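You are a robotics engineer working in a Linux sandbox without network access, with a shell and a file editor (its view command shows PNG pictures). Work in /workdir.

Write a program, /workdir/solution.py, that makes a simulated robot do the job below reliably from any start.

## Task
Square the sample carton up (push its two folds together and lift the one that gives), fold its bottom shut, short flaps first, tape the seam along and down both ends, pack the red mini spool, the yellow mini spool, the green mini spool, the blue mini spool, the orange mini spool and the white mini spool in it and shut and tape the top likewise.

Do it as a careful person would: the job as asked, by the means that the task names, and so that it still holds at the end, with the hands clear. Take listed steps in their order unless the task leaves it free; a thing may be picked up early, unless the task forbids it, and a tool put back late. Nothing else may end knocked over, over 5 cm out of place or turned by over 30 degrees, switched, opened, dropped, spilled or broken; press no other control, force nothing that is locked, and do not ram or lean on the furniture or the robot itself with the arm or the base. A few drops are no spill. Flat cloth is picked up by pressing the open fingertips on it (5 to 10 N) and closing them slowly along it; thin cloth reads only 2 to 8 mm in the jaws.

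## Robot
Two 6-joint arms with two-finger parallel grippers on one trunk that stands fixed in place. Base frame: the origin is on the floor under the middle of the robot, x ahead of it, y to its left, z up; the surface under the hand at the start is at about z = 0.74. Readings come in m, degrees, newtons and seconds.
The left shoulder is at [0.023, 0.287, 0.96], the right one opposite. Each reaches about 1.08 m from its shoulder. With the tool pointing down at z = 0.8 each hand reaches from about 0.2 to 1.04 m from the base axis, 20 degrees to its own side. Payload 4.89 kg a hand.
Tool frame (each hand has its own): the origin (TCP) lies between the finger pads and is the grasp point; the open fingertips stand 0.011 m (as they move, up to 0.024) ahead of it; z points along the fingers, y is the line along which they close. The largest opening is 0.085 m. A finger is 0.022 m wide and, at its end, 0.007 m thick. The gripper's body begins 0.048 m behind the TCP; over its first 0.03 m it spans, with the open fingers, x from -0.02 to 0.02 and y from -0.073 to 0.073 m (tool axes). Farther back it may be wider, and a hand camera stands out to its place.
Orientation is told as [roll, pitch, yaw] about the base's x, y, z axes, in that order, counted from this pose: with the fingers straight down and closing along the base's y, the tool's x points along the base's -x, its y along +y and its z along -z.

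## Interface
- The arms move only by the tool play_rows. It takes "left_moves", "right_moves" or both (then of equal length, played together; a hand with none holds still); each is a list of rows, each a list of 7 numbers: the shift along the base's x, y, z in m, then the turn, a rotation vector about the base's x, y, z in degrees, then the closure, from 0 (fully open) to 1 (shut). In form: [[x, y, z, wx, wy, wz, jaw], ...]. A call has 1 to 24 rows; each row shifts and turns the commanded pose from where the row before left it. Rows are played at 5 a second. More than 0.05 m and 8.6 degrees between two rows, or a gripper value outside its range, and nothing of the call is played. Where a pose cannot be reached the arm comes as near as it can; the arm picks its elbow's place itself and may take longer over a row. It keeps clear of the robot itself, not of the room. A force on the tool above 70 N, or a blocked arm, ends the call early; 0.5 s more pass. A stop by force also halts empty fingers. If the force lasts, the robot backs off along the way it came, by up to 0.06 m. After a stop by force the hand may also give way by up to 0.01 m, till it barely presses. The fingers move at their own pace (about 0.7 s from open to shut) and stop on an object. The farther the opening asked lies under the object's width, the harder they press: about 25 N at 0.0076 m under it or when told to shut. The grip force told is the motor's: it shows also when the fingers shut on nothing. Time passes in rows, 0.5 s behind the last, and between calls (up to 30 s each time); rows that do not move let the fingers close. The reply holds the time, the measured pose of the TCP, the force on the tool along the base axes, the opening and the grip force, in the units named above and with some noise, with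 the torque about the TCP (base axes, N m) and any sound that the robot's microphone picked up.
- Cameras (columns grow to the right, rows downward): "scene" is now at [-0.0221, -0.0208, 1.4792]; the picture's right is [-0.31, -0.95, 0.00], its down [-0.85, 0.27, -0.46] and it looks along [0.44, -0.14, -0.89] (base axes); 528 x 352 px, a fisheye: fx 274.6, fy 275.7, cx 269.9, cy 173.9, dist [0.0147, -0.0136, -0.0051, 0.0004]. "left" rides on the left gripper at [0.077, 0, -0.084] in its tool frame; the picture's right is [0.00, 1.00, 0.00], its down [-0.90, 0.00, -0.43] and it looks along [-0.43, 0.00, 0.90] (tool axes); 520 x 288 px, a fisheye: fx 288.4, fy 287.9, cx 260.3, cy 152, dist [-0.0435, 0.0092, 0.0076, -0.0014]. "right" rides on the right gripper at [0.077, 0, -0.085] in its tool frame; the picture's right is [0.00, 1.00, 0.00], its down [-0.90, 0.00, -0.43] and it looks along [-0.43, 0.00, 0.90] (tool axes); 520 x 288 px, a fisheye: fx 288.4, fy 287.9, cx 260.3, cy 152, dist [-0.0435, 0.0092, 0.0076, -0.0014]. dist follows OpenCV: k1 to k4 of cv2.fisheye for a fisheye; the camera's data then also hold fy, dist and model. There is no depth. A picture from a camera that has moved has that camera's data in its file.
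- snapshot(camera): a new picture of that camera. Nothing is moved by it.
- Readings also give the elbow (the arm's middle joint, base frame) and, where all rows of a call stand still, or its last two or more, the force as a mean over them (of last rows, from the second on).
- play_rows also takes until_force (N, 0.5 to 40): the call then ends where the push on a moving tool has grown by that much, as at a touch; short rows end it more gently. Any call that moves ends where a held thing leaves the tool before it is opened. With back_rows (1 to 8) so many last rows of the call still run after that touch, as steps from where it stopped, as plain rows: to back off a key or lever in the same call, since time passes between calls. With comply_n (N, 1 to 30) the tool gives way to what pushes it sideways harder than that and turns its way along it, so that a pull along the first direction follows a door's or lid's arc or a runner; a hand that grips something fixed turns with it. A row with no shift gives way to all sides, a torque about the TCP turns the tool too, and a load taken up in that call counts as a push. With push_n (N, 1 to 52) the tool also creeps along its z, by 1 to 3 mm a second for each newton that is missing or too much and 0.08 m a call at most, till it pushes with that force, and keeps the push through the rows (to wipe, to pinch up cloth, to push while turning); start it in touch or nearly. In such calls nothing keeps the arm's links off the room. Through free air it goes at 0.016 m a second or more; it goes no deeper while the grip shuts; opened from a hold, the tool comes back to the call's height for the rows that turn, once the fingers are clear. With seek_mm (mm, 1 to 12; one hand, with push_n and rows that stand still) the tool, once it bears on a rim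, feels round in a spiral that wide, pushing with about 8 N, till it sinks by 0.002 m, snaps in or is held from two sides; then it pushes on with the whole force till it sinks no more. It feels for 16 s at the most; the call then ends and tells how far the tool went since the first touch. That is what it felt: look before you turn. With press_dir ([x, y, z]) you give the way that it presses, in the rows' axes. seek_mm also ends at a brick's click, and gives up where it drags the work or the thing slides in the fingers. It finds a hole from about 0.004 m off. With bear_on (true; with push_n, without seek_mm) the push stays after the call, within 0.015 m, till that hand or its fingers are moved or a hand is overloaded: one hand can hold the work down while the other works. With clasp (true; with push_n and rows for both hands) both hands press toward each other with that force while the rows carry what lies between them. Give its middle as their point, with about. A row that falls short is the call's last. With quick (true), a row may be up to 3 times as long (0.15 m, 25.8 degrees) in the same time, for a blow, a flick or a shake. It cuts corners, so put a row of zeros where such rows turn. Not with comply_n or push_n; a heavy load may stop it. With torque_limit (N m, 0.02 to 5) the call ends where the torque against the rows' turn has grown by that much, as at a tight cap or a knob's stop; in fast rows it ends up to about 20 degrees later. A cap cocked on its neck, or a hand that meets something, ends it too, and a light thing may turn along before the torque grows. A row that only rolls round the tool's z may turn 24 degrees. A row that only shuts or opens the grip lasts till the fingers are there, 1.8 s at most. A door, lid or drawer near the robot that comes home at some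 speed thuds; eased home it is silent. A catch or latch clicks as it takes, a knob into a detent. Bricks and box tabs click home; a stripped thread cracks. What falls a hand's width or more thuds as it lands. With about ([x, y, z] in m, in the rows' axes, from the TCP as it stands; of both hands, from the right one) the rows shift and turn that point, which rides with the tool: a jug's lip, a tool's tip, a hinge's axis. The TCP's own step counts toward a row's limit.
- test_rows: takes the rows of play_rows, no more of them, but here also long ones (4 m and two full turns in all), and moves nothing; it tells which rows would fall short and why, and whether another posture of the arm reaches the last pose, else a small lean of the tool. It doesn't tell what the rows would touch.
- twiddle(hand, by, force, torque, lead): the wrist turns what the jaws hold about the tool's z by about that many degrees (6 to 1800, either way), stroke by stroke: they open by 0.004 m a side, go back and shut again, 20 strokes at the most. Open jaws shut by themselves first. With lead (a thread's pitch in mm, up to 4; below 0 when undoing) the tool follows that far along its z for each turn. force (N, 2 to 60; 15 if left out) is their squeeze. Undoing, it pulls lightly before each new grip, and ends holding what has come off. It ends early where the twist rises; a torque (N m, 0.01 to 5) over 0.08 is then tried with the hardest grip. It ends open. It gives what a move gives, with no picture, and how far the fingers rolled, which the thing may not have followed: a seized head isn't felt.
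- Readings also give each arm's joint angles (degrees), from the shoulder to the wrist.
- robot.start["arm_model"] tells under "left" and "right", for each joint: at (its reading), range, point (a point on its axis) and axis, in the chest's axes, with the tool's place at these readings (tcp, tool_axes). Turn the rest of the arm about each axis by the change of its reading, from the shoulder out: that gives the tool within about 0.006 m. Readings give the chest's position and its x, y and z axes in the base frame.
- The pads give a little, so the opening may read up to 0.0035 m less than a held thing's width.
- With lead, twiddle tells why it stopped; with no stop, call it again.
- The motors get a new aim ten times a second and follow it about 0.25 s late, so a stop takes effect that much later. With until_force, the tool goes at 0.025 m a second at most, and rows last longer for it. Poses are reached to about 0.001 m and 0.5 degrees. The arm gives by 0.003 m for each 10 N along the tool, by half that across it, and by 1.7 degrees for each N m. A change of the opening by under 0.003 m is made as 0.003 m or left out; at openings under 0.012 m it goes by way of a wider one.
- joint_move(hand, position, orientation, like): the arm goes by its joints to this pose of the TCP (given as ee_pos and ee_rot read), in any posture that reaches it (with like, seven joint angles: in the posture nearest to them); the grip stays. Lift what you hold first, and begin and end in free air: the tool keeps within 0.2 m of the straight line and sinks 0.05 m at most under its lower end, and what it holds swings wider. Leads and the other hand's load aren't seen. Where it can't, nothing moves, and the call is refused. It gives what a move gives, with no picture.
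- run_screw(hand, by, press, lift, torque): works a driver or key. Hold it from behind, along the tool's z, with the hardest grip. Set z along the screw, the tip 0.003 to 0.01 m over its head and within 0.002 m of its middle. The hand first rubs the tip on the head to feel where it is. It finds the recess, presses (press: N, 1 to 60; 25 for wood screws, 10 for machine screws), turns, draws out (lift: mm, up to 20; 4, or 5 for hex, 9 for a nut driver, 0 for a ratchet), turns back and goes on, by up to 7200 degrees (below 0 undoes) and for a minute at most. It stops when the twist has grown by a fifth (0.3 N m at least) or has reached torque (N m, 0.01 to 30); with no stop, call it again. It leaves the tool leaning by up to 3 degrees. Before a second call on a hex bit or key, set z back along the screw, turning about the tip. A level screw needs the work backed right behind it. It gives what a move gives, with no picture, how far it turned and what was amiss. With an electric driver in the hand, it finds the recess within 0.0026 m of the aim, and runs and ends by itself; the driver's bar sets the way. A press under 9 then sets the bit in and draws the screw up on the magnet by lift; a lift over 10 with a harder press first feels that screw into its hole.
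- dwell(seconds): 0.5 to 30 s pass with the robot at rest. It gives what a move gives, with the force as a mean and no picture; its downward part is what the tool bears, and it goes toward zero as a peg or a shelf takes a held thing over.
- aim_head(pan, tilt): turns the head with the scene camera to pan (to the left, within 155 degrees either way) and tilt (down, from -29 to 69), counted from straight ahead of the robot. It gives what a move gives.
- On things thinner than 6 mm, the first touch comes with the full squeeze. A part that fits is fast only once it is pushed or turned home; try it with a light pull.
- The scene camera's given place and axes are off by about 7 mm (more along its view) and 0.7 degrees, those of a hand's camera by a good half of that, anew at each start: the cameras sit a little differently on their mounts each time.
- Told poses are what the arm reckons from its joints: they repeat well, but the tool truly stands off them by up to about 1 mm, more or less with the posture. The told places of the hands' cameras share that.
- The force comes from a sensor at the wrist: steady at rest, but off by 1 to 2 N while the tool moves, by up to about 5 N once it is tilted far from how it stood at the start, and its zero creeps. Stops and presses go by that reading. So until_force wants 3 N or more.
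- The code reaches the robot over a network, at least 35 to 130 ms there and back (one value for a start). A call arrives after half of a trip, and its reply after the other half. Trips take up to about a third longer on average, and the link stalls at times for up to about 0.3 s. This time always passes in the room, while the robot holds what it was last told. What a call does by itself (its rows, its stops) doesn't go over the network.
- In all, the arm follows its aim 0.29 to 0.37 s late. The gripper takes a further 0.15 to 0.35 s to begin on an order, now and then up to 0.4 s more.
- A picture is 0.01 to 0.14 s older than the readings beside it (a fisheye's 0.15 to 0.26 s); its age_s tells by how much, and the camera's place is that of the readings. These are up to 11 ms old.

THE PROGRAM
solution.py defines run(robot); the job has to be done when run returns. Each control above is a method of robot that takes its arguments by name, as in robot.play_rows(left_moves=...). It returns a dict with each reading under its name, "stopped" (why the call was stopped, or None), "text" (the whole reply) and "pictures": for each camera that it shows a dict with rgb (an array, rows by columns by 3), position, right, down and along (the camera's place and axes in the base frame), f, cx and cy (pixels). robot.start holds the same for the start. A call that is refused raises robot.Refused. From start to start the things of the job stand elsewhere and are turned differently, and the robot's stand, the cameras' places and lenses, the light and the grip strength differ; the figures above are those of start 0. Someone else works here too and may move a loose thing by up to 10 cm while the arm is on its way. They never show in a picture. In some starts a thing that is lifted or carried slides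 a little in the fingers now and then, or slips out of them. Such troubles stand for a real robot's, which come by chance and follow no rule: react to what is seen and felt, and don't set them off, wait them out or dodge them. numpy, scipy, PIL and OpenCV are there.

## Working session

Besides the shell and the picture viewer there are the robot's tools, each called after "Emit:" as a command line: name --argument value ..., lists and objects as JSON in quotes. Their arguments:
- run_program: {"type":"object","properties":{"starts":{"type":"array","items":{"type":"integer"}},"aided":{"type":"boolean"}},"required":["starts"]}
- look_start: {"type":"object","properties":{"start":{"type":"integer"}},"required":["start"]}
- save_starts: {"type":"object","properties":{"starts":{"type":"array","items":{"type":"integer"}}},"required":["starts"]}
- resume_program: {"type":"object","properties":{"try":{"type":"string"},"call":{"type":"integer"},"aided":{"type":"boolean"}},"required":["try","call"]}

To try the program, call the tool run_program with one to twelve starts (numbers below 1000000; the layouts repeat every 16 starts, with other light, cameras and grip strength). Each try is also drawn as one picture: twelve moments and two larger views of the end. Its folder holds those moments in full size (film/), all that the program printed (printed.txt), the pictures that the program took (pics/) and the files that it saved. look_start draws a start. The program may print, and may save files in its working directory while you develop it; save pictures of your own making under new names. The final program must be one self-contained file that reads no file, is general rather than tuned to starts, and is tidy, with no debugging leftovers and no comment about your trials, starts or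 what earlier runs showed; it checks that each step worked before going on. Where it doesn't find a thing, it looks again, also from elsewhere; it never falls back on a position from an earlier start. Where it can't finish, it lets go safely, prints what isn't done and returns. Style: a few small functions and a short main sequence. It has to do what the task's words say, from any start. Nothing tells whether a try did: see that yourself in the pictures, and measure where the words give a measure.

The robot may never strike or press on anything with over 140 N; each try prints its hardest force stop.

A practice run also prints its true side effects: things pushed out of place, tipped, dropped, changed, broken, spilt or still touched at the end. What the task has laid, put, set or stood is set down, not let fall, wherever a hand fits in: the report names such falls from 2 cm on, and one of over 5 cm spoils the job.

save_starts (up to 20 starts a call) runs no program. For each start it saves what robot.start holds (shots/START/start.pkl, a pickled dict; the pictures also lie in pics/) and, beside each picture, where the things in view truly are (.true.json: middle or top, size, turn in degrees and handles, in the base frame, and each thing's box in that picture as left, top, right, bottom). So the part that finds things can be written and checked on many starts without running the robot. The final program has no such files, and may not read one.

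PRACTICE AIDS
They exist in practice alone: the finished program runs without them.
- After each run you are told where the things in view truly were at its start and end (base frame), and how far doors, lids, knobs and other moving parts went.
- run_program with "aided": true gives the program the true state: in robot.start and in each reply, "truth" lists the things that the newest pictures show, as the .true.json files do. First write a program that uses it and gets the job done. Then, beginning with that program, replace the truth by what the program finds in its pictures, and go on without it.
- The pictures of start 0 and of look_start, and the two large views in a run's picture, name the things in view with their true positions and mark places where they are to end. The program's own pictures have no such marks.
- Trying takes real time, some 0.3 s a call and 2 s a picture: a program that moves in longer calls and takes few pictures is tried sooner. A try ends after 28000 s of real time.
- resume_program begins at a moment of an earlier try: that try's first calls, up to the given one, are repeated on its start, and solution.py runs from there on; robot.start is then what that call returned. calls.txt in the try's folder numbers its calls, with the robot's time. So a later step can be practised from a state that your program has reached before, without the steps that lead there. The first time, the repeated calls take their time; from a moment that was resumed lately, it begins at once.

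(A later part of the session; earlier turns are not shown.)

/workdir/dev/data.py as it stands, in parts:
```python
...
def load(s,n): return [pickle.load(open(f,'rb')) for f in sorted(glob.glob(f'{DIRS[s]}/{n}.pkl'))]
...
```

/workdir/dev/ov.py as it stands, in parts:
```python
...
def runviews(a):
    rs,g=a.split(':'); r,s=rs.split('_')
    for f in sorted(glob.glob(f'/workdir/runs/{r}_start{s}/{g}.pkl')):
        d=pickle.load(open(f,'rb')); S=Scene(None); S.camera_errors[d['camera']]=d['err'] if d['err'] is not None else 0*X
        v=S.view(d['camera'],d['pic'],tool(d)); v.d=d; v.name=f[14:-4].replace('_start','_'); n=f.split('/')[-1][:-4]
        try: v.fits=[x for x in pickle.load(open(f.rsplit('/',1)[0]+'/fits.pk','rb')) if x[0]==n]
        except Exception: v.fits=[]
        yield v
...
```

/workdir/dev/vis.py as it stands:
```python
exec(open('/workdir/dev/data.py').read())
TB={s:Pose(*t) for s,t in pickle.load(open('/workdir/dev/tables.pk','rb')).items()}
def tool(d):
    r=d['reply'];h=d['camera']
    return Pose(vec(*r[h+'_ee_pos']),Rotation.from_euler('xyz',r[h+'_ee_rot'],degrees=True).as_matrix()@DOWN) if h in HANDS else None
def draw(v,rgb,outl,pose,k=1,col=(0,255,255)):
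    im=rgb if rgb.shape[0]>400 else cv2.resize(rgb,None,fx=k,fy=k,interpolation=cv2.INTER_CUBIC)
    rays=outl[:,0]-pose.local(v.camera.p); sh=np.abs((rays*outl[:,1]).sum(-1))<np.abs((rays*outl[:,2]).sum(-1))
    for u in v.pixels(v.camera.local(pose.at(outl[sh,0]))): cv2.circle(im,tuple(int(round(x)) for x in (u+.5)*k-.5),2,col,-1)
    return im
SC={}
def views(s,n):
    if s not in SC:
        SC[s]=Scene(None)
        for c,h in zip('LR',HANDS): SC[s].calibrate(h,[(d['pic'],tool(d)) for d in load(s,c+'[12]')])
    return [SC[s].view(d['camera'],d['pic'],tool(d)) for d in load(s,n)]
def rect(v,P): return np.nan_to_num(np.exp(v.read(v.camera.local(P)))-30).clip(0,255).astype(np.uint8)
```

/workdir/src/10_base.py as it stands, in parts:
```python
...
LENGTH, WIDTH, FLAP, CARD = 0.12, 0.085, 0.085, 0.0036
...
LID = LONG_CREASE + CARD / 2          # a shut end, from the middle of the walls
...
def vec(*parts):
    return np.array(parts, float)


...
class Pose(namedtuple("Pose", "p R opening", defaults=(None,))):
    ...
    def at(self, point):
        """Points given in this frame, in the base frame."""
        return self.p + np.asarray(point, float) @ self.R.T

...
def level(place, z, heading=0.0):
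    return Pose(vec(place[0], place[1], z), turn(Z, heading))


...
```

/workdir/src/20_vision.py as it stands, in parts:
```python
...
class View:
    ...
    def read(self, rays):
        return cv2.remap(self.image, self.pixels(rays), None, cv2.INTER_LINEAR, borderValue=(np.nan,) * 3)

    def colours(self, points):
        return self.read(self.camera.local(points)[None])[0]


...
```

```bash
cd /workdir && dev/sec 041_1 '## turn it' '## pack the yellow' 190; echo ...; dev/sec 041_1 '## shut and tape the top' 'xxxx' 190
```

```text
## turn it upright 327.5
334.0 quarter_t.tr l[843 -120 874] e[0 -1 -1] F[3 -2 2] o85 r[702 -335 875] e[1 0 0] F[0 -2 3] o85 
335.9 quarter_t. l[829 -140 876] e[2 2 0] F[6 4 1] o85 r[715 -313 875] e[-1 -2 0] F[-4 -9 2] o85 
340.9 quarter_t. l[726 -100 883] e[0 2 0] F[1 5 1] o85 r[759 -305 883] e[1 -3 0] F[0 -6 2] o85 
343.8 quarter_t. l[722 -76 863] e[0 -1 0] F[2 -2 1] o85 r[763 -330 862] e[0 0 -1] F[-1 2 3] o85 
346.4 quarter_t. l[722 -75 943] e[0 0 0] F[2 -1 1] o85 r[763 -330 942] e[0 -1 -1] F[-1 1 2] o85 
351.2 tip_over.pa l[500 449 1081] e[0 -1 1] F[1 0 0] o85 
357.8 look_at.st r[645 -202 1228] e[-1 0 0] F[1 0 1] o85 
 # p020_find_carton lw=92 ton[0.76, -0.288, 0.863] y-80 t92 Kbf=90 lbf=90 fbf=90 mid[ 0.7445 -0.2025 0.8635]
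 fit box [ 0.7455 -0.1998 0.8636] h9.6 d[3 2 0][0. 0. 0.5] s0.54
365.2 quarter_t.tr l[725 -72 863] e[0 1 1] F[3 -2 1] o85 r[769 -327 862] e[1 0 -1] F[0 0 3] o85 
367.1 quarter_t. l[731 -97 864] e[1 3 1] F[3 4 2] o85 r[764 -302 862] e[0 -3 -1] F[-1 -7 4] o85 
371.9 quarter_t. l[727 -98 812] e[1 4 0] F[3 4 0] o85 r[758 -303 812] e[0 -1 0] F[-2 -3 4] o85 
374.8 quarter_t. l[722 -74 793] e[0 1 1] F[2 -2 1] o85 r[762 -329 791] e[0 1 -1] F[-1 3 3] o85 
376.5 quarter_t. l[722 -74 873] e[0 1 1] F[2 -1 1] o85 r[763 -329 872] e[0 0 0] F[0 1 2] o85 
381.6 tip_over.pa l[500 450 1079] e[0 0 -1] F[1 0 0] o85 
388.6 look_at.st r[654 -203 1179] e[0 -1 -2] F[1 1 0] o85 
 # p021_find_carton lw=92 ton[0.754, -0.287, 0.792] y-171 t90 rbf=90 mid[ 0.7425 -0.201 0.792 ]
 fit box [ 0.7437 -0.2023 0.7928] h97.9 d[ 0 -1 0][ 0. 0. -1.2] s0.44
391.8 slide_by_.tr r[755 -288 921] e[-1 0 0] F[1 1 0] o50 
393.3 slide_by_.gr r[755 -288 921] e[-1 0 0] F[0 0 0] o4 
396.7 slide_by_. r[692 -174 921] e[-1 0 0] F[1 0 1] o4 
398.2 slide_by_.gr r[692 -174 921] e[0 0 1] F[1 0 1] o40 
399.3 slide_by_.sh r[693 -174 981] e[0 0 1] F[1 0 1] o40 
## pack the red spool 399.3
401.9 look_at.st r[653 -103 1182] e[0 0 1] F[0 -1 0] o85 
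 # p022_find_carton lw=92 ton[0.692, -0.174, 0.792] y145 t90 rbf=90 mid[ 0.744 -0.1045 0.792 ]
 fit box [ 0.7421 -0.1062 0.7928] h54.8 d[-3 -1 0][ 0. 0. -0.2] s0.44
405.3 pack.pa r[500 -450 1079] e[0 0 -1] F[1 0 1] o85 
409.6 take_spoo.tr l[916 221 843] e[-1 0 1] F[1 0 0] o85 
 # p023_spool_under ton[0.692, -0.174, 0.792] y145 t90 Kbf=90 rbf=90 mid[ 0.744 -0.1045 0.792 ]
 fit [0.9183 0.2208 0.778 ] h0.0 d[ 2 -1 0][0. 0. 0.] s0.66
411.9 take_spoo. l[919 221 767] e[0 0 0] F[1 0 0] o74 
414.1 take_spoo.gr l[919 221 767] e[0 0 0] F[1 0 0] o54 
418.6 put_in_sl.tr l[766 -153 984] e[0 0 0] F[1 0 0] o54 
421.5 put_in_sl. l[778 -173 823] e[1 0 0] F[0 0 0] o54 
423.7 put_in_sl. l[778 -174 775] e[1 0 1] F[1 -1 0] o54 
425.0 put_in_sl.re l[778 -174 775] e[1 0 1] F[0 -1 1] o63 
428.3 put_in_sl. l[767 -153 984] e[1 0 0] F[1 0 0] o63 
...
## shut and tape the top 608.3
612.9 seal_top.pa l[500 449 1080] e[-1 -1 0] F[0 0 0] o85 
616.9 look_at.st r[651 -107 1181] e[-1 0 0] F[0 0 1] o85 
 # p034_find_carton lw=92 ton[0.692, -0.174, 0.792] y145 t90 rbf=90 mid[ 0.744 -0.1045 0.792 ]
 fit box [ 0.7426 -0.1055 0.7928] h55.0 d[2 0 0][0. 0. 0.] s0.45
621.9 fold_shor.tr l[602 -6 930] e[0 0 -1] F[2 0 1] o0 r[828 -169 923] e[0 0 0] F[1 -1 2] o85 
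628.8 fold_shor. l[670 -54 866] e[1 0 0] F[2 -2 3] o0 r[741 -108 854] e[0 0 2] F[2 -2 6] o85 
630.9 fold_long. l[702 29 911] e[-1 0 -1] F[2 -1 1] o40 
632.5 fold_long.gr l[702 30 911] e[0 2 -1] F[2 2 1] o4 
635.6 fold_long. l[668 -19 878] e[0 1 -1] F[3 3 2] o4 
638.0 fold_long. r[672 -205 929] e[-1 0 1] F[-1 0 1] o85 
643.1 fold_long. r[756 -153 857] e[0 2 4] F[-1 3 9] o86 
645.1 fold_long. l[683 0 902] e[0 0 -1] F[4 -4 0] o4 
646.4 fold_long.gr l[682 0 903] e[-1 0 -1] F[2 -1 0] o20 
649.8 fold_long. l[702 -28 919] e[-1 0 -1] F[1 -1 0] o85 
652.7 fold_long. l[680 -63 859] e[0 -2 10] F[2 -4 20] o87 
654.9 fold_long.sh r[756 -155 954] e[0 1 0] F[0 0 1] o85 
655.9 fold_long.pr l[680 -63 858] e[0 -2 13] F[1 -4 24] o87 
659.2 take_gun.tr r[791 -568 869] e[0 0 0] F[1 -2 2] o85 
 # p035_gun_under_hand ton[0.691, -0.177, 0.792] y145 t90 gun[0.746, -0.565, 0.769] y-4 t0 Kbf=90 lbf=90 fbf=90 Ktf=90 ltf=90 mid[ 0.7425 -0.107 0.792 ]
 fit [ 0.7439 -0.5644 0.769 ] h-5.0 d[-1 0 0][ 0. 0. -0.1] s0.67
661.9 take_gun. r[790 -568 768] e[0 1 -1] F[0 -2 1] o50 
663.5 take_gun.gr r[790 -568 769] e[0 1 0] F[0 -2 1] o22 
665.0 take_gun.sh r[789 -568 818] e[0 0 -1] F[0 -2 -2] o22 
674.7 tape_seam.tr r[939 -243 977] e[0 0 1] F[-1 0 -1] o22 
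 # p036_gun_in_hand ton[0.691, -0.177, 0.792] y145 t90 gun[0.945, -0.249, 1.021] y141 t91 Kbf=90 fbf=90 Ktf=90 ltf=90 ftf=90 mid[ 0.7425 -0.107 0.792 ]
 fit [ 0.9333 -0.2702 0.8886] h139.6 d[ 1 -1 -1][-0. 0.6 0. ] s0.55
676.8 tape_seam. r[914 -224 948] e[0 1 1] F[0 -1 -1] o22 
677.9 tape_seam.pr r[911 -224 947] e[0 0 0] F[-1 0 -1] o22 
678.8 tape_seam.pr r[909 -221 947] e[0 0 0] F[0 -1 -1] o22 
679.7 tape_seam.pr r[907 -220 947] e[0 0 0] F[0 -2 -1] o22 
680.7 tape_seam.pr r[905 -219 947] e[1 0 0] F[2 -2 -1] o22 
681.6 tape_seam.pr r[903 -218 948] e[1 -1 1] F[3 -3 -2] o22 rip
689.7 tape_seam. r[866 -192 1046] e[-1 1 2] F[1 -1 6] o22 rip, snap, rip, rip, rip
693.0 tape_seam. r[803 -147 1050] e[-1 1 4] F[1 -2 8] o22 rip, rip
 # p037_gun_in_hand gun[0.798, -0.144, 1.094] y-35 t90 Kbf=90 fbf=90 Ktf=90 ltf=90 rtf=90 ftf=90
 fit [ 0.8198 -0.191 0.9693] h-36.6 d[0 0 0][ 0. -0.4 -0. ] s0.54
 ! stopped 695.1 stopped in row 3 (left hand): the held thing left the tool; the commanded pose is now the measured one
697.5 tape_seam. l[771 -36 888] e[0 0 0] F[2 -2 0] o40 
699.4 tape_seam. l[771 -35 868] e[0 0 10] F[-2 -1 22] o41 
700.3 tape_seam.pr l[772 -35 868] e[0 0 13] F[-3 -1 27] o41 
709.6 tape_seam. r[556 23 1016] e[-1 -1 2] F[1 -3 6] o22 rip, rip, rip rip, rip
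 # p038_gun_in_hand ton[0.691, -0.177, 0.792] y145 t90 gun[0.531, 0.04, 1.048] y-35 t90 Kbf=90 Ktf=90 ltf=90 rtf=90 ftf=90 mid[ 0.7425 -0.107 0.792 ]
 fit [ 0.6052 -0.0435 0.9731] h-34.5 d[0 0 0][ 0. 0.4 -0. ] s0.54
713.7 tape_seam. r[514 53 972] e[-3 1 2] F[-4 0 2] o22 rip
717.6 tape_seam. r[515 53 894] e[-2 1 1] F[-6 1 0] o22 rip, snap, rip
719.5 tape_seam. r[531 42 1084] e[-1 0 1] F[-1 -1 -2] o22 snap
 ! stopped 720.5 stopped in row 2 (left hand): the held thing left the tool; the commanded pose is now the measured one
722.4 tape_seam.sh l[772 -36 914] e[0 0 0] F[1 -2 0] o40 
727.1 seal.pa l[499 450 1081] e[-1 0 1] F[1 -1 0] o85 
735.2 set_down.tr r[792 -501 820] e[-1 0 1] F[0 -2 -2] o22 
737.5 set_down. r[794 -501 769] e[0 0 0] F[0 -2 -2] o22 
739.0 set_down.re r[793 -501 769] e[0 0 0] F[0 -2 2] o50 
740.1 set_down.sh r[793 -501 839] e[0 0 0] F[0 -2 2] o50 
750.5 look_at.st r[662 -105 1114] e[-1 1 1] F[0 0 1] o85 
 # p039_find_carton lw=92 ton[0.691, -0.177, 0.792] y145 t90 fbf=90 Ktf=90 ltf=90 rtf=90 ftf=90 mid[ 0.7425 -0.107 0.792 ]
 fit box [ 0.7433 -0.1097 0.7928] h54.5 d[-3 -3 0][ 0. 0. -0.5] s0.47
753.9 seal_top.pa r[500 -450 1080] e[0 0 0] F[1 1 1] o85 
757.8 look_at.st l[551 -24 981] e[0 1 0] F[2 -1 1] o85 
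 # p040_inspect ton[0.691, -0.177, 0.792] y145 t90 Kbf=90 fbf=90 Ktf=90 ltf=90 rtf=90 ftf=90 mid[ 0.7425 -0.107 0.792 ]
761.8 inspect.pa l[501 449 1080] e[1 -1 0] F[0 -1 0] o85 
770.1 look_at.st r[840 -193 1035] e[-1 2 0] F[0 0 2] o85 
 # p041_inspect lw=92 ton[0.691, -0.177, 0.792] y145 t90 lbf=90 fbf=90 Ktf=90 ltf=90 rtf=90 ftf=90 mid[ 0.7425 -0.107 0.792 ]
778.5 inspect.pa r[500 -449 1080] e[0 1 0] F[0 1 1] o85 
```

```bash
cd /workdir && cat dev/dry.py dev/ov.py; ls runs/041_start1 | head -80
```

```text
# offline run of the whole program on the known layouts (true poses, no physics)
exec(open('/workdir/dev/data.py').read())
import os; os.chdir('/tmp'); import k as K
TB={s:Pose(*t) for s,t in pickle.load(open('/workdir/dev/tables.pk','rb')).items()}
class Dry(Arms):
    def __init__(s):
        s.told={h:Pose(MIRROR[h]@vec(.7,-.45 if h=='right' else -.1,CRUISE),DOWN,OPEN) for h in HANDS}; s.goal=dict(s.told); s.reply={}; s.bad={}; s.n=0; s.gap=(1,); s.rows=0; s.held=None; s.step=''; s.play([s.told])
    sounds=property(lambda s:'rip snap',lambda s,v:None)
    def measured(s,h): return s.told[h]
    def check_hold(s): pass
    def force(s,h):
        s.n+=1; return vec(1,1,0)*10*s.n*(h=='left')
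    def press(s,*a,**k): return .007 if a[0]=='right' and a[1][2]==0 and a[1][1]>0 else 0
    def grip(s,h,o):
        s.go(**{h:s.goal[h].jaws(o)}); return {'take_gun':.022,'take_spool':.054}.get(sys._getframe(1).f_code.co_name,.004)
    def play(s,rows):
        f=sys._getframe(1); s.rows+=len(rows)+3
        while f.f_code.co_name in('go','shift','grip'): f=f.f_back
        nm=s.step[-6:]+'/'+(f.f_code.co_name+str(f.f_lineno-f.f_code.co_firstlineno) if f.f_code.co_name!='travel' else f.f_back.f_code.co_name+'.tr')
        for r in rows[::-3][::-1]:
            q={h:joints_for(h,r[h]) for h in HANDS}
            for h in HANDS:
                if q[h] is None: s.bad[nm+':'+h[0]]=None
                elif np.any(q[h]<JOINT_RANGE[0]-3) or np.any(q[h]>JOINT_RANGE[1]+3): s.bad.setdefault(nm+':'+h[0],q[h].astype(int).tolist())
                if q[h] is not None: s.reply[h+'_joint angles']=np.insert(q[h],2,0)
            for h in HANDS:
              if q[h] is not None and s.step:
                for part,(A,B,rad) in K.segs(h,q[h]).items():
                    P=np.linspace(A,B,10); t=s.T.local(P)
                    g={'trolley':np.hypot(apart(t,vec(.04,.08,0),vec(.37,.02,0)),np.maximum(0,t[:,2]-.12))}
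                    if part[0] in'wfe' and part[:2]!='fi': g['table']=np.maximum(t[:,2],-t[:,0])
                    if s.L['leaflet']:
                        l=level(s.L['leaflet']['centre'],TABLE,s.L['leaflet']['yaw']).local(P); g['leaflet']=np.max([np.abs(l[:,0])-.21,l[:,2]-.265,(np.abs(l[:,1])-.096+l[:,2]*.36)*.94],0)
                    for k,v in g.items():
                        if v.min()-rad<.015: s.bad[f'{nm}:{h[0]}:{k}']=min((round(float(v.min()-rad),3),part),s.bad.get(f'{nm}:{h[0]}:{k}',(1,)))
            if all(v is not None for v in q.values()) and np.linalg.norm(r['left'].p-r['right'].p)<.5:
                g=K.gap(K.segs('left',q['left']),K.segs('right',q['right']))
                if g[0]<s.gap[0]: s.gap=(round(g[0],3),*g[1:],nm)
        s.told=rows[-1]; return len(rows)
class DryScene(Scene):
    def view(s,*a): return None
    def check_carton(s,*a): pass
    def find_everything(s):
        s.table,s.carton,s.gun,s.form=s.T,s.L['flat'],s.L['gun'],FLAT; s.spools={c:vec(*p[:2],.778) for c,p in zip(COLOURS,s.L['spools'])}; s.looks=0
    def spool_under(s,h,p): return p
    def gun_under_hand(s): return s.gun
    def gun_in_hand(s,g): return g
    def __getattr__(s,n): raise AttributeError(n)
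TRUE={}
def fit(views,outline,pose,*a):
    f=TRUE['form']; return (TRUE['pose'],1) if outline is f.outline else (pose,0)
def wrap(name,after):
    f=globals()[name]
    def g(*a,**k):
        r=f(*a,**k); after(*a,**k); return r
    globals()[name]=g
wrap('open_tube',lambda *a:TRUE.update(form=list(TUBES)[-2]))
def _q(a,*x):
    end=[p for p in x if isinstance(p,Pose)][-1]; f={round(v.height,3):v for v in(OPEN_ENDED,ON_END,UPRIGHT)}[round(end.p[2]-TABLE,3)]; TRUE.update(form=f,pose=end.spin(90*(f is UPRIGHT)))
wrap('quarter_turn',_q)
wrap('slide_by_flap',lambda *x:TRUE.update(pose=[p for p in x if isinstance(p,Pose)][-1]))
wrap('tape_seam',lambda *x:TRUE.update(form=SHUT if TRUE['form'] is UPRIGHT else UPTURNED))
wrap('take_spool',lambda a,s,c,h,hd,l:TRUE['log'].append(f'{a.step[0]}{h[0]}{hd}'+(f'/{l}' if l!=15 else '')))
wrap('take_gun',lambda a,s:TRUE['log'].append('G'))
def whole(L,T):
    a=Dry(); s=DryScene(a); s.L,s.T=a.L,a.T=L,T; TRUE.update(form=FLAT,pose=L['flat'],log=[])
    for a.step,f in STEPS.items():
        try: f(a,s)
        except Trouble as e: a.bad[a.step]=str(e); break
    return a
if __name__=='__main__':
    for n in [int(x)+16 for x in sys.argv[1:]] or LAY:
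        a=whole(LAY[n],TB[n]); print(n%16,a.rows//5,' '.join(TRUE['log']),a.bad,a.gap if a.gap[0]<.036 else '')
# ov.py cols scale RUN_START:glob ... -> pictures with the best fit drawn
exec(open('/workdir/dev/vis.py').read())
def runviews(a):
    rs,g=a.split(':'); r,s=rs.split('_')
    for f in sorted(glob.glob(f'/workdir/runs/{r}_start{s}/{g}.pkl')):
        d=pickle.load(open(f,'rb')); S=Scene(None); S.camera_errors[d['camera']]=d['err'] if d['err'] is not None else 0*X
        v=S.view(d['camera'],d['pic'],tool(d)); v.d=d; v.name=f[14:-4].replace('_start','_'); n=f.split('/')[-1][:-4]
        try: v.fits=[x for x in pickle.load(open(f.rsplit('/',1)[0]+'/fits.pk','rb')) if x[0]==n]
        except Exception: v.fits=[]
        yield v
if __name__=='__main__':
    ims=[]
    for a in sys.argv[3:]:
        for v in runviews(a):
            im=cv2.resize(v.d['pic']['rgb'],None,fx=2,fy=2,interpolation=cv2.INTER_CUBIC); t=v.name
            if v.fits: _,o,p,sc=max(v.fits,key=lambda x:x[3]); draw(v,im,o,Pose(*p),2); t+=f' {sc:.2f}'
            ims.append((im,t))
    sheet(ims,int(sys.argv[1]),float(sys.argv[2])/2)
calls.txt
film
film.png
fits.pk
log.txt
p001_survey.pkl
p002_survey.pkl
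p003_survey.pkl
p004_survey.pkl
p005_survey.pkl
p006_survey.pkl
p007_spool_under.pkl
p008_spool_under.pkl
p009_gun_under_hand.pkl
p010_find_carton.pkl
p011_find_carton.pkl
p012_find_carton.pkl
p013_find_carton.pkl
p014_gun_under_hand.pkl
p015_gun_in_hand.pkl
p016_gun_in_hand.pkl
p017_gun_in_hand.pkl
p018_find_carton.pkl
p019_inspect.pkl
p020_find_carton.pkl
p021_find_carton.pkl
p022_find_carton.pkl
p023_spool_under.pkl
p024_find_carton.pkl
p025_spool_under.pkl
p026_find_carton.pkl
p027_spool_under.pkl
p028_find_carton.pkl
p029_spool_under.pkl
p030_find_carton.pkl
p031_spool_under.pkl
p032_find_carton.pkl
p033_spool_under.pkl
p034_find_carton.pkl
p035_gun_under_hand.pkl
p036_gun_in_hand.pkl
p037_gun_in_hand.pkl
p038_gun_in_hand.pkl
p039_find_carton.pkl
p040_inspect.pkl
p041_inspect.pkl
pics
printed.txt
solution.py
state.pk
```

```bash
cd /workdir && python3 dev/ov.py 2 1.3 '041_1:p019*' '041_1:p039*' '041_1:p04*'
```

```text
(no output)
```

View /workdir/pics/v.png

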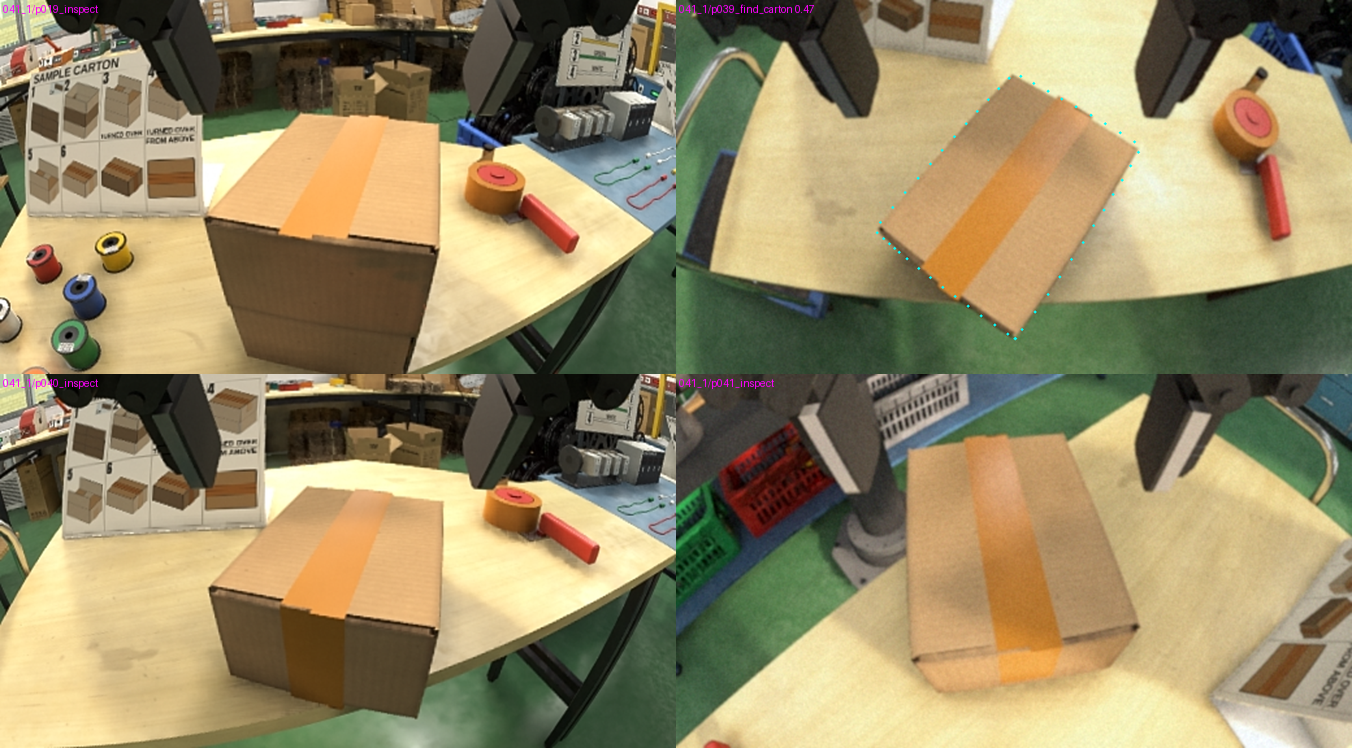

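```bash
cd /workdir && python3 dev/ov.py 2 1.3 '041_1:p020*' '041_1:p021*'; ls runs/041_start1/film; python3 -c "
from PIL import Image
import glob
for f in sorted(glob.glob('runs/041_start1/film/*'))[:3]: print(f, Image.open(f).size)"
```

```text
00_0s.png
01_32s.png
02_60s.png
03_108s.png
04_145s.png
05_183s.png
06_230s.png
07_293s.png
08_372s.png
09_517s.png
10_643s.png
11_778s.png
runs/041_start1/film/00_0s.png (640, 400)
runs/041_start1/film/01_32s.png (640, 400)
runs/041_start1/film/02_60s.png (640, 400)
```

View /workdir/pics/v.png

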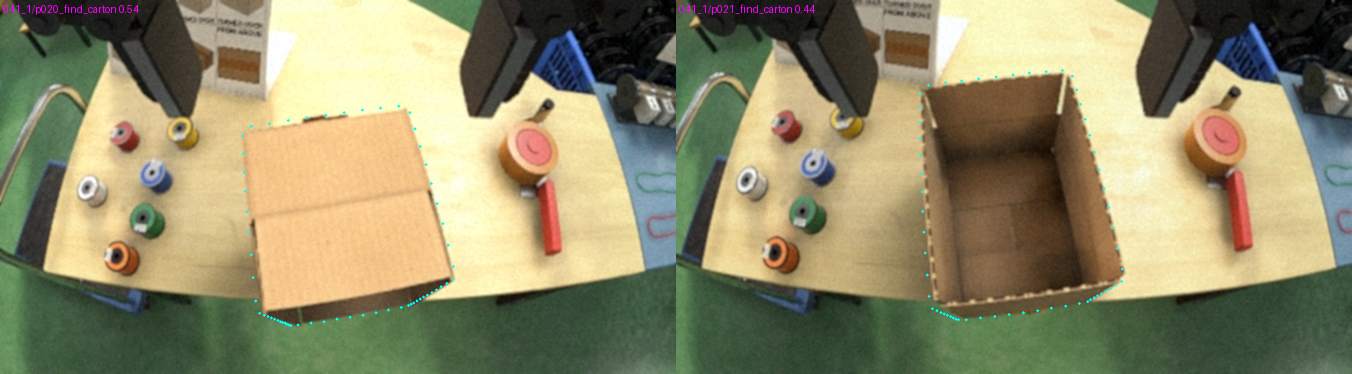

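View /workdir/runs/041_start1/film.png

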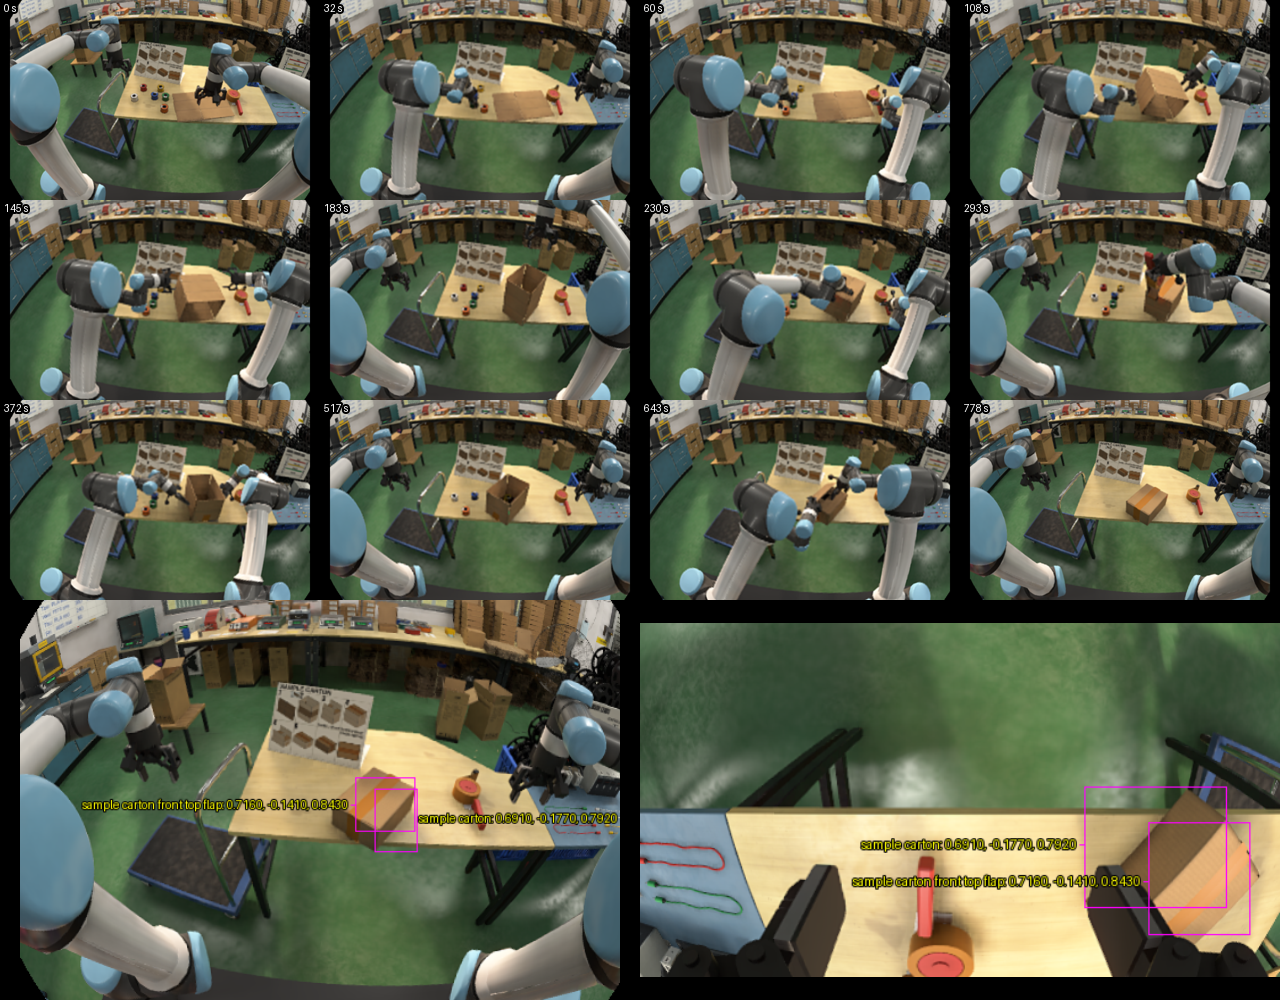

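```bash
cd /workdir && python3 -c "
from PIL import Image
import pickle, numpy as np
a=Image.open('runs/041_start1/film/09_517s.png').crop((370,140,490,260)).resize((480,480),Image.BICUBIC)
p=pickle.load(open('runs/041_start1/p040_inspect.pkl','rb'))['pic']['rgb'][::-1,::-1]
b=Image.fromarray(p).crop((180,150,310,280)).resize((480,480),Image.BICUBIC)
p=pickle.load(open('runs/041_start1/p041_inspect.pkl','rb'))['pic']['rgb'][::-1,::-1]
c=Image.fromarray(p).crop((220,170,320,270)).resize((480,480),Image.BICUBIC)
o=Image.new('RGB',(1440,480)); [o.paste(x,(480*i,0)) for i,x in enumerate((a,b,c))]; o.save('pics/v.png')"
```

```text
(no output)
```

View /workdir/pics/v.png

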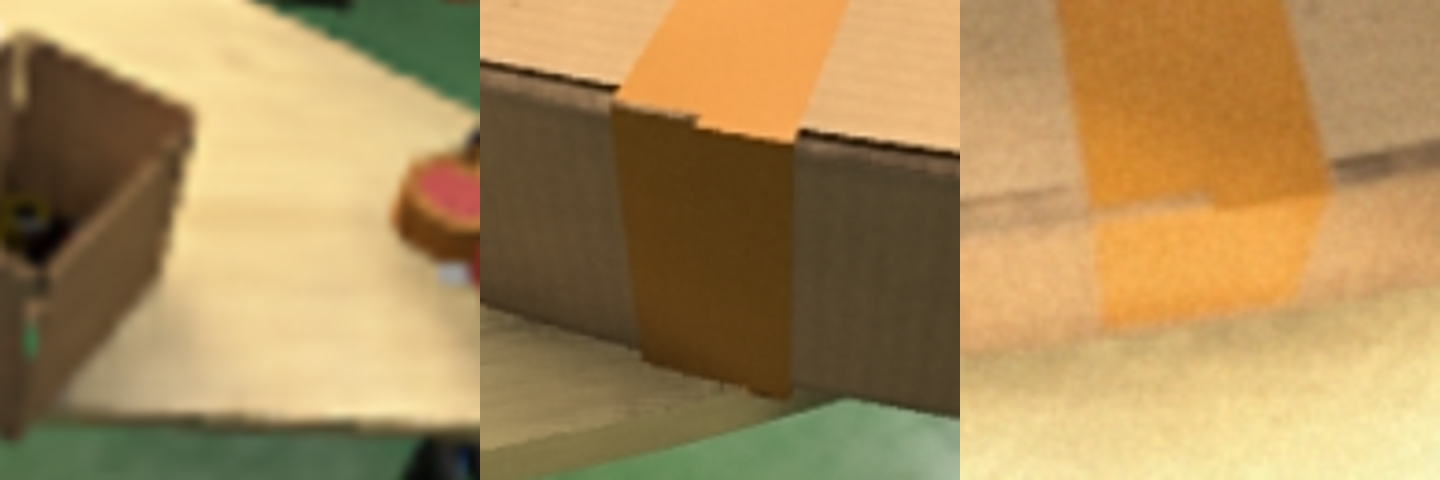

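```bash
cd /workdir
cat > /tmp/c5.py <<'E'
exec(open('/workdir/dev/ov.py').read().split("if __name__")[0])
for a,box,side in (('041_1:p019*',level((.7712,-.2262),.876,56.6),1),('041_1:p040*',level((.7433,-.1097),.7928,54.5),1),('041_1:p041*',level((.7433,-.1097),.7928,54.5),-1)):
    v=next(runviews(a))
    spots = vec(*[(0, side * u, LID) for u in np.arange(0, .115, .0125)], *[(0, side * (LENGTH + CARD), LID - d) for d in (.015, .025, .035,.045,.055,.065,.075,.085)])
    for w in ((1,0,-1),):
        y=np.array([v.colours(box.at(spots + X * ac)) @ w for ac in (-.045, -.01, .01, .045)]); print(a); print(y.round(2))
E
python3 /tmp/c5.py
```

```text
041_1:p019*
[[0.53 0.54 0.54 0.55 0.55 0.54 0.54 0.55 0.54 0.5  0.44 0.54 0.55 0.55 0.54 0.55 0.54 0.52]
 [0.74 0.77 0.78 0.8  0.82 0.83 0.83 0.84 0.85 0.84 0.51 0.53 0.54 0.54 0.54 0.52 0.53 0.53]
 [0.71 0.73 0.75 0.78 0.8  0.81 0.83 0.85 0.87 0.89 0.51 0.53 0.52 0.52 0.52 0.52 0.53 0.53]
 [0.54 0.55 0.54 0.54 0.54 0.55 0.54 0.55 0.55 0.54 0.5  0.5  0.5  0.49 0.5  0.5  0.51 0.51]]
041_1:p040*
[[0.53 0.53 0.53 0.53 0.53 0.53 0.53 0.53 0.54 0.53 0.41 0.41 0.42 0.43 0.43 0.43 0.43 0.43]
 [0.74 0.77 0.79 0.82 0.83 0.85 0.86 0.87 0.88 0.88 0.87 0.87 0.88 0.89 0.9  0.9  0.9  0.88]
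 [0.71 0.74 0.76 0.79 0.82 0.84 0.86 0.88 0.9  0.92 0.89 0.91 0.89 0.91 0.91 0.9  0.88 0.89]
 [0.52 0.53 0.53 0.53 0.53 0.53 0.53 0.53 0.52 0.51 0.46 0.48 0.49 0.49 0.49 0.48 0.49 0.48]]
041_1:p041*
[[0.51 0.51 0.49 0.49 0.48 0.45 0.47 0.5  0.5  0.47 0.57 0.56 0.59 0.58 0.58 0.59 0.58 0.54]
 [0.73 0.8  0.85 0.87 0.92 0.94 0.98 1.01 1.09 1.12 0.92 0.92 0.91 0.9  0.96 1.   0.87 0.63]
 [0.66 0.72 0.81 0.85 0.89 0.94 0.99 0.98 1.05 1.1  0.92 0.91 0.9  0.91 0.94 0.96 0.89 0.67]
 [0.5  0.49 0.47 0.45 0.45 0.45 0.46 0.46 0.45 0.44 0.57 0.6  0.59 0.59 0.59 0.59 0.58 0.56]]
```

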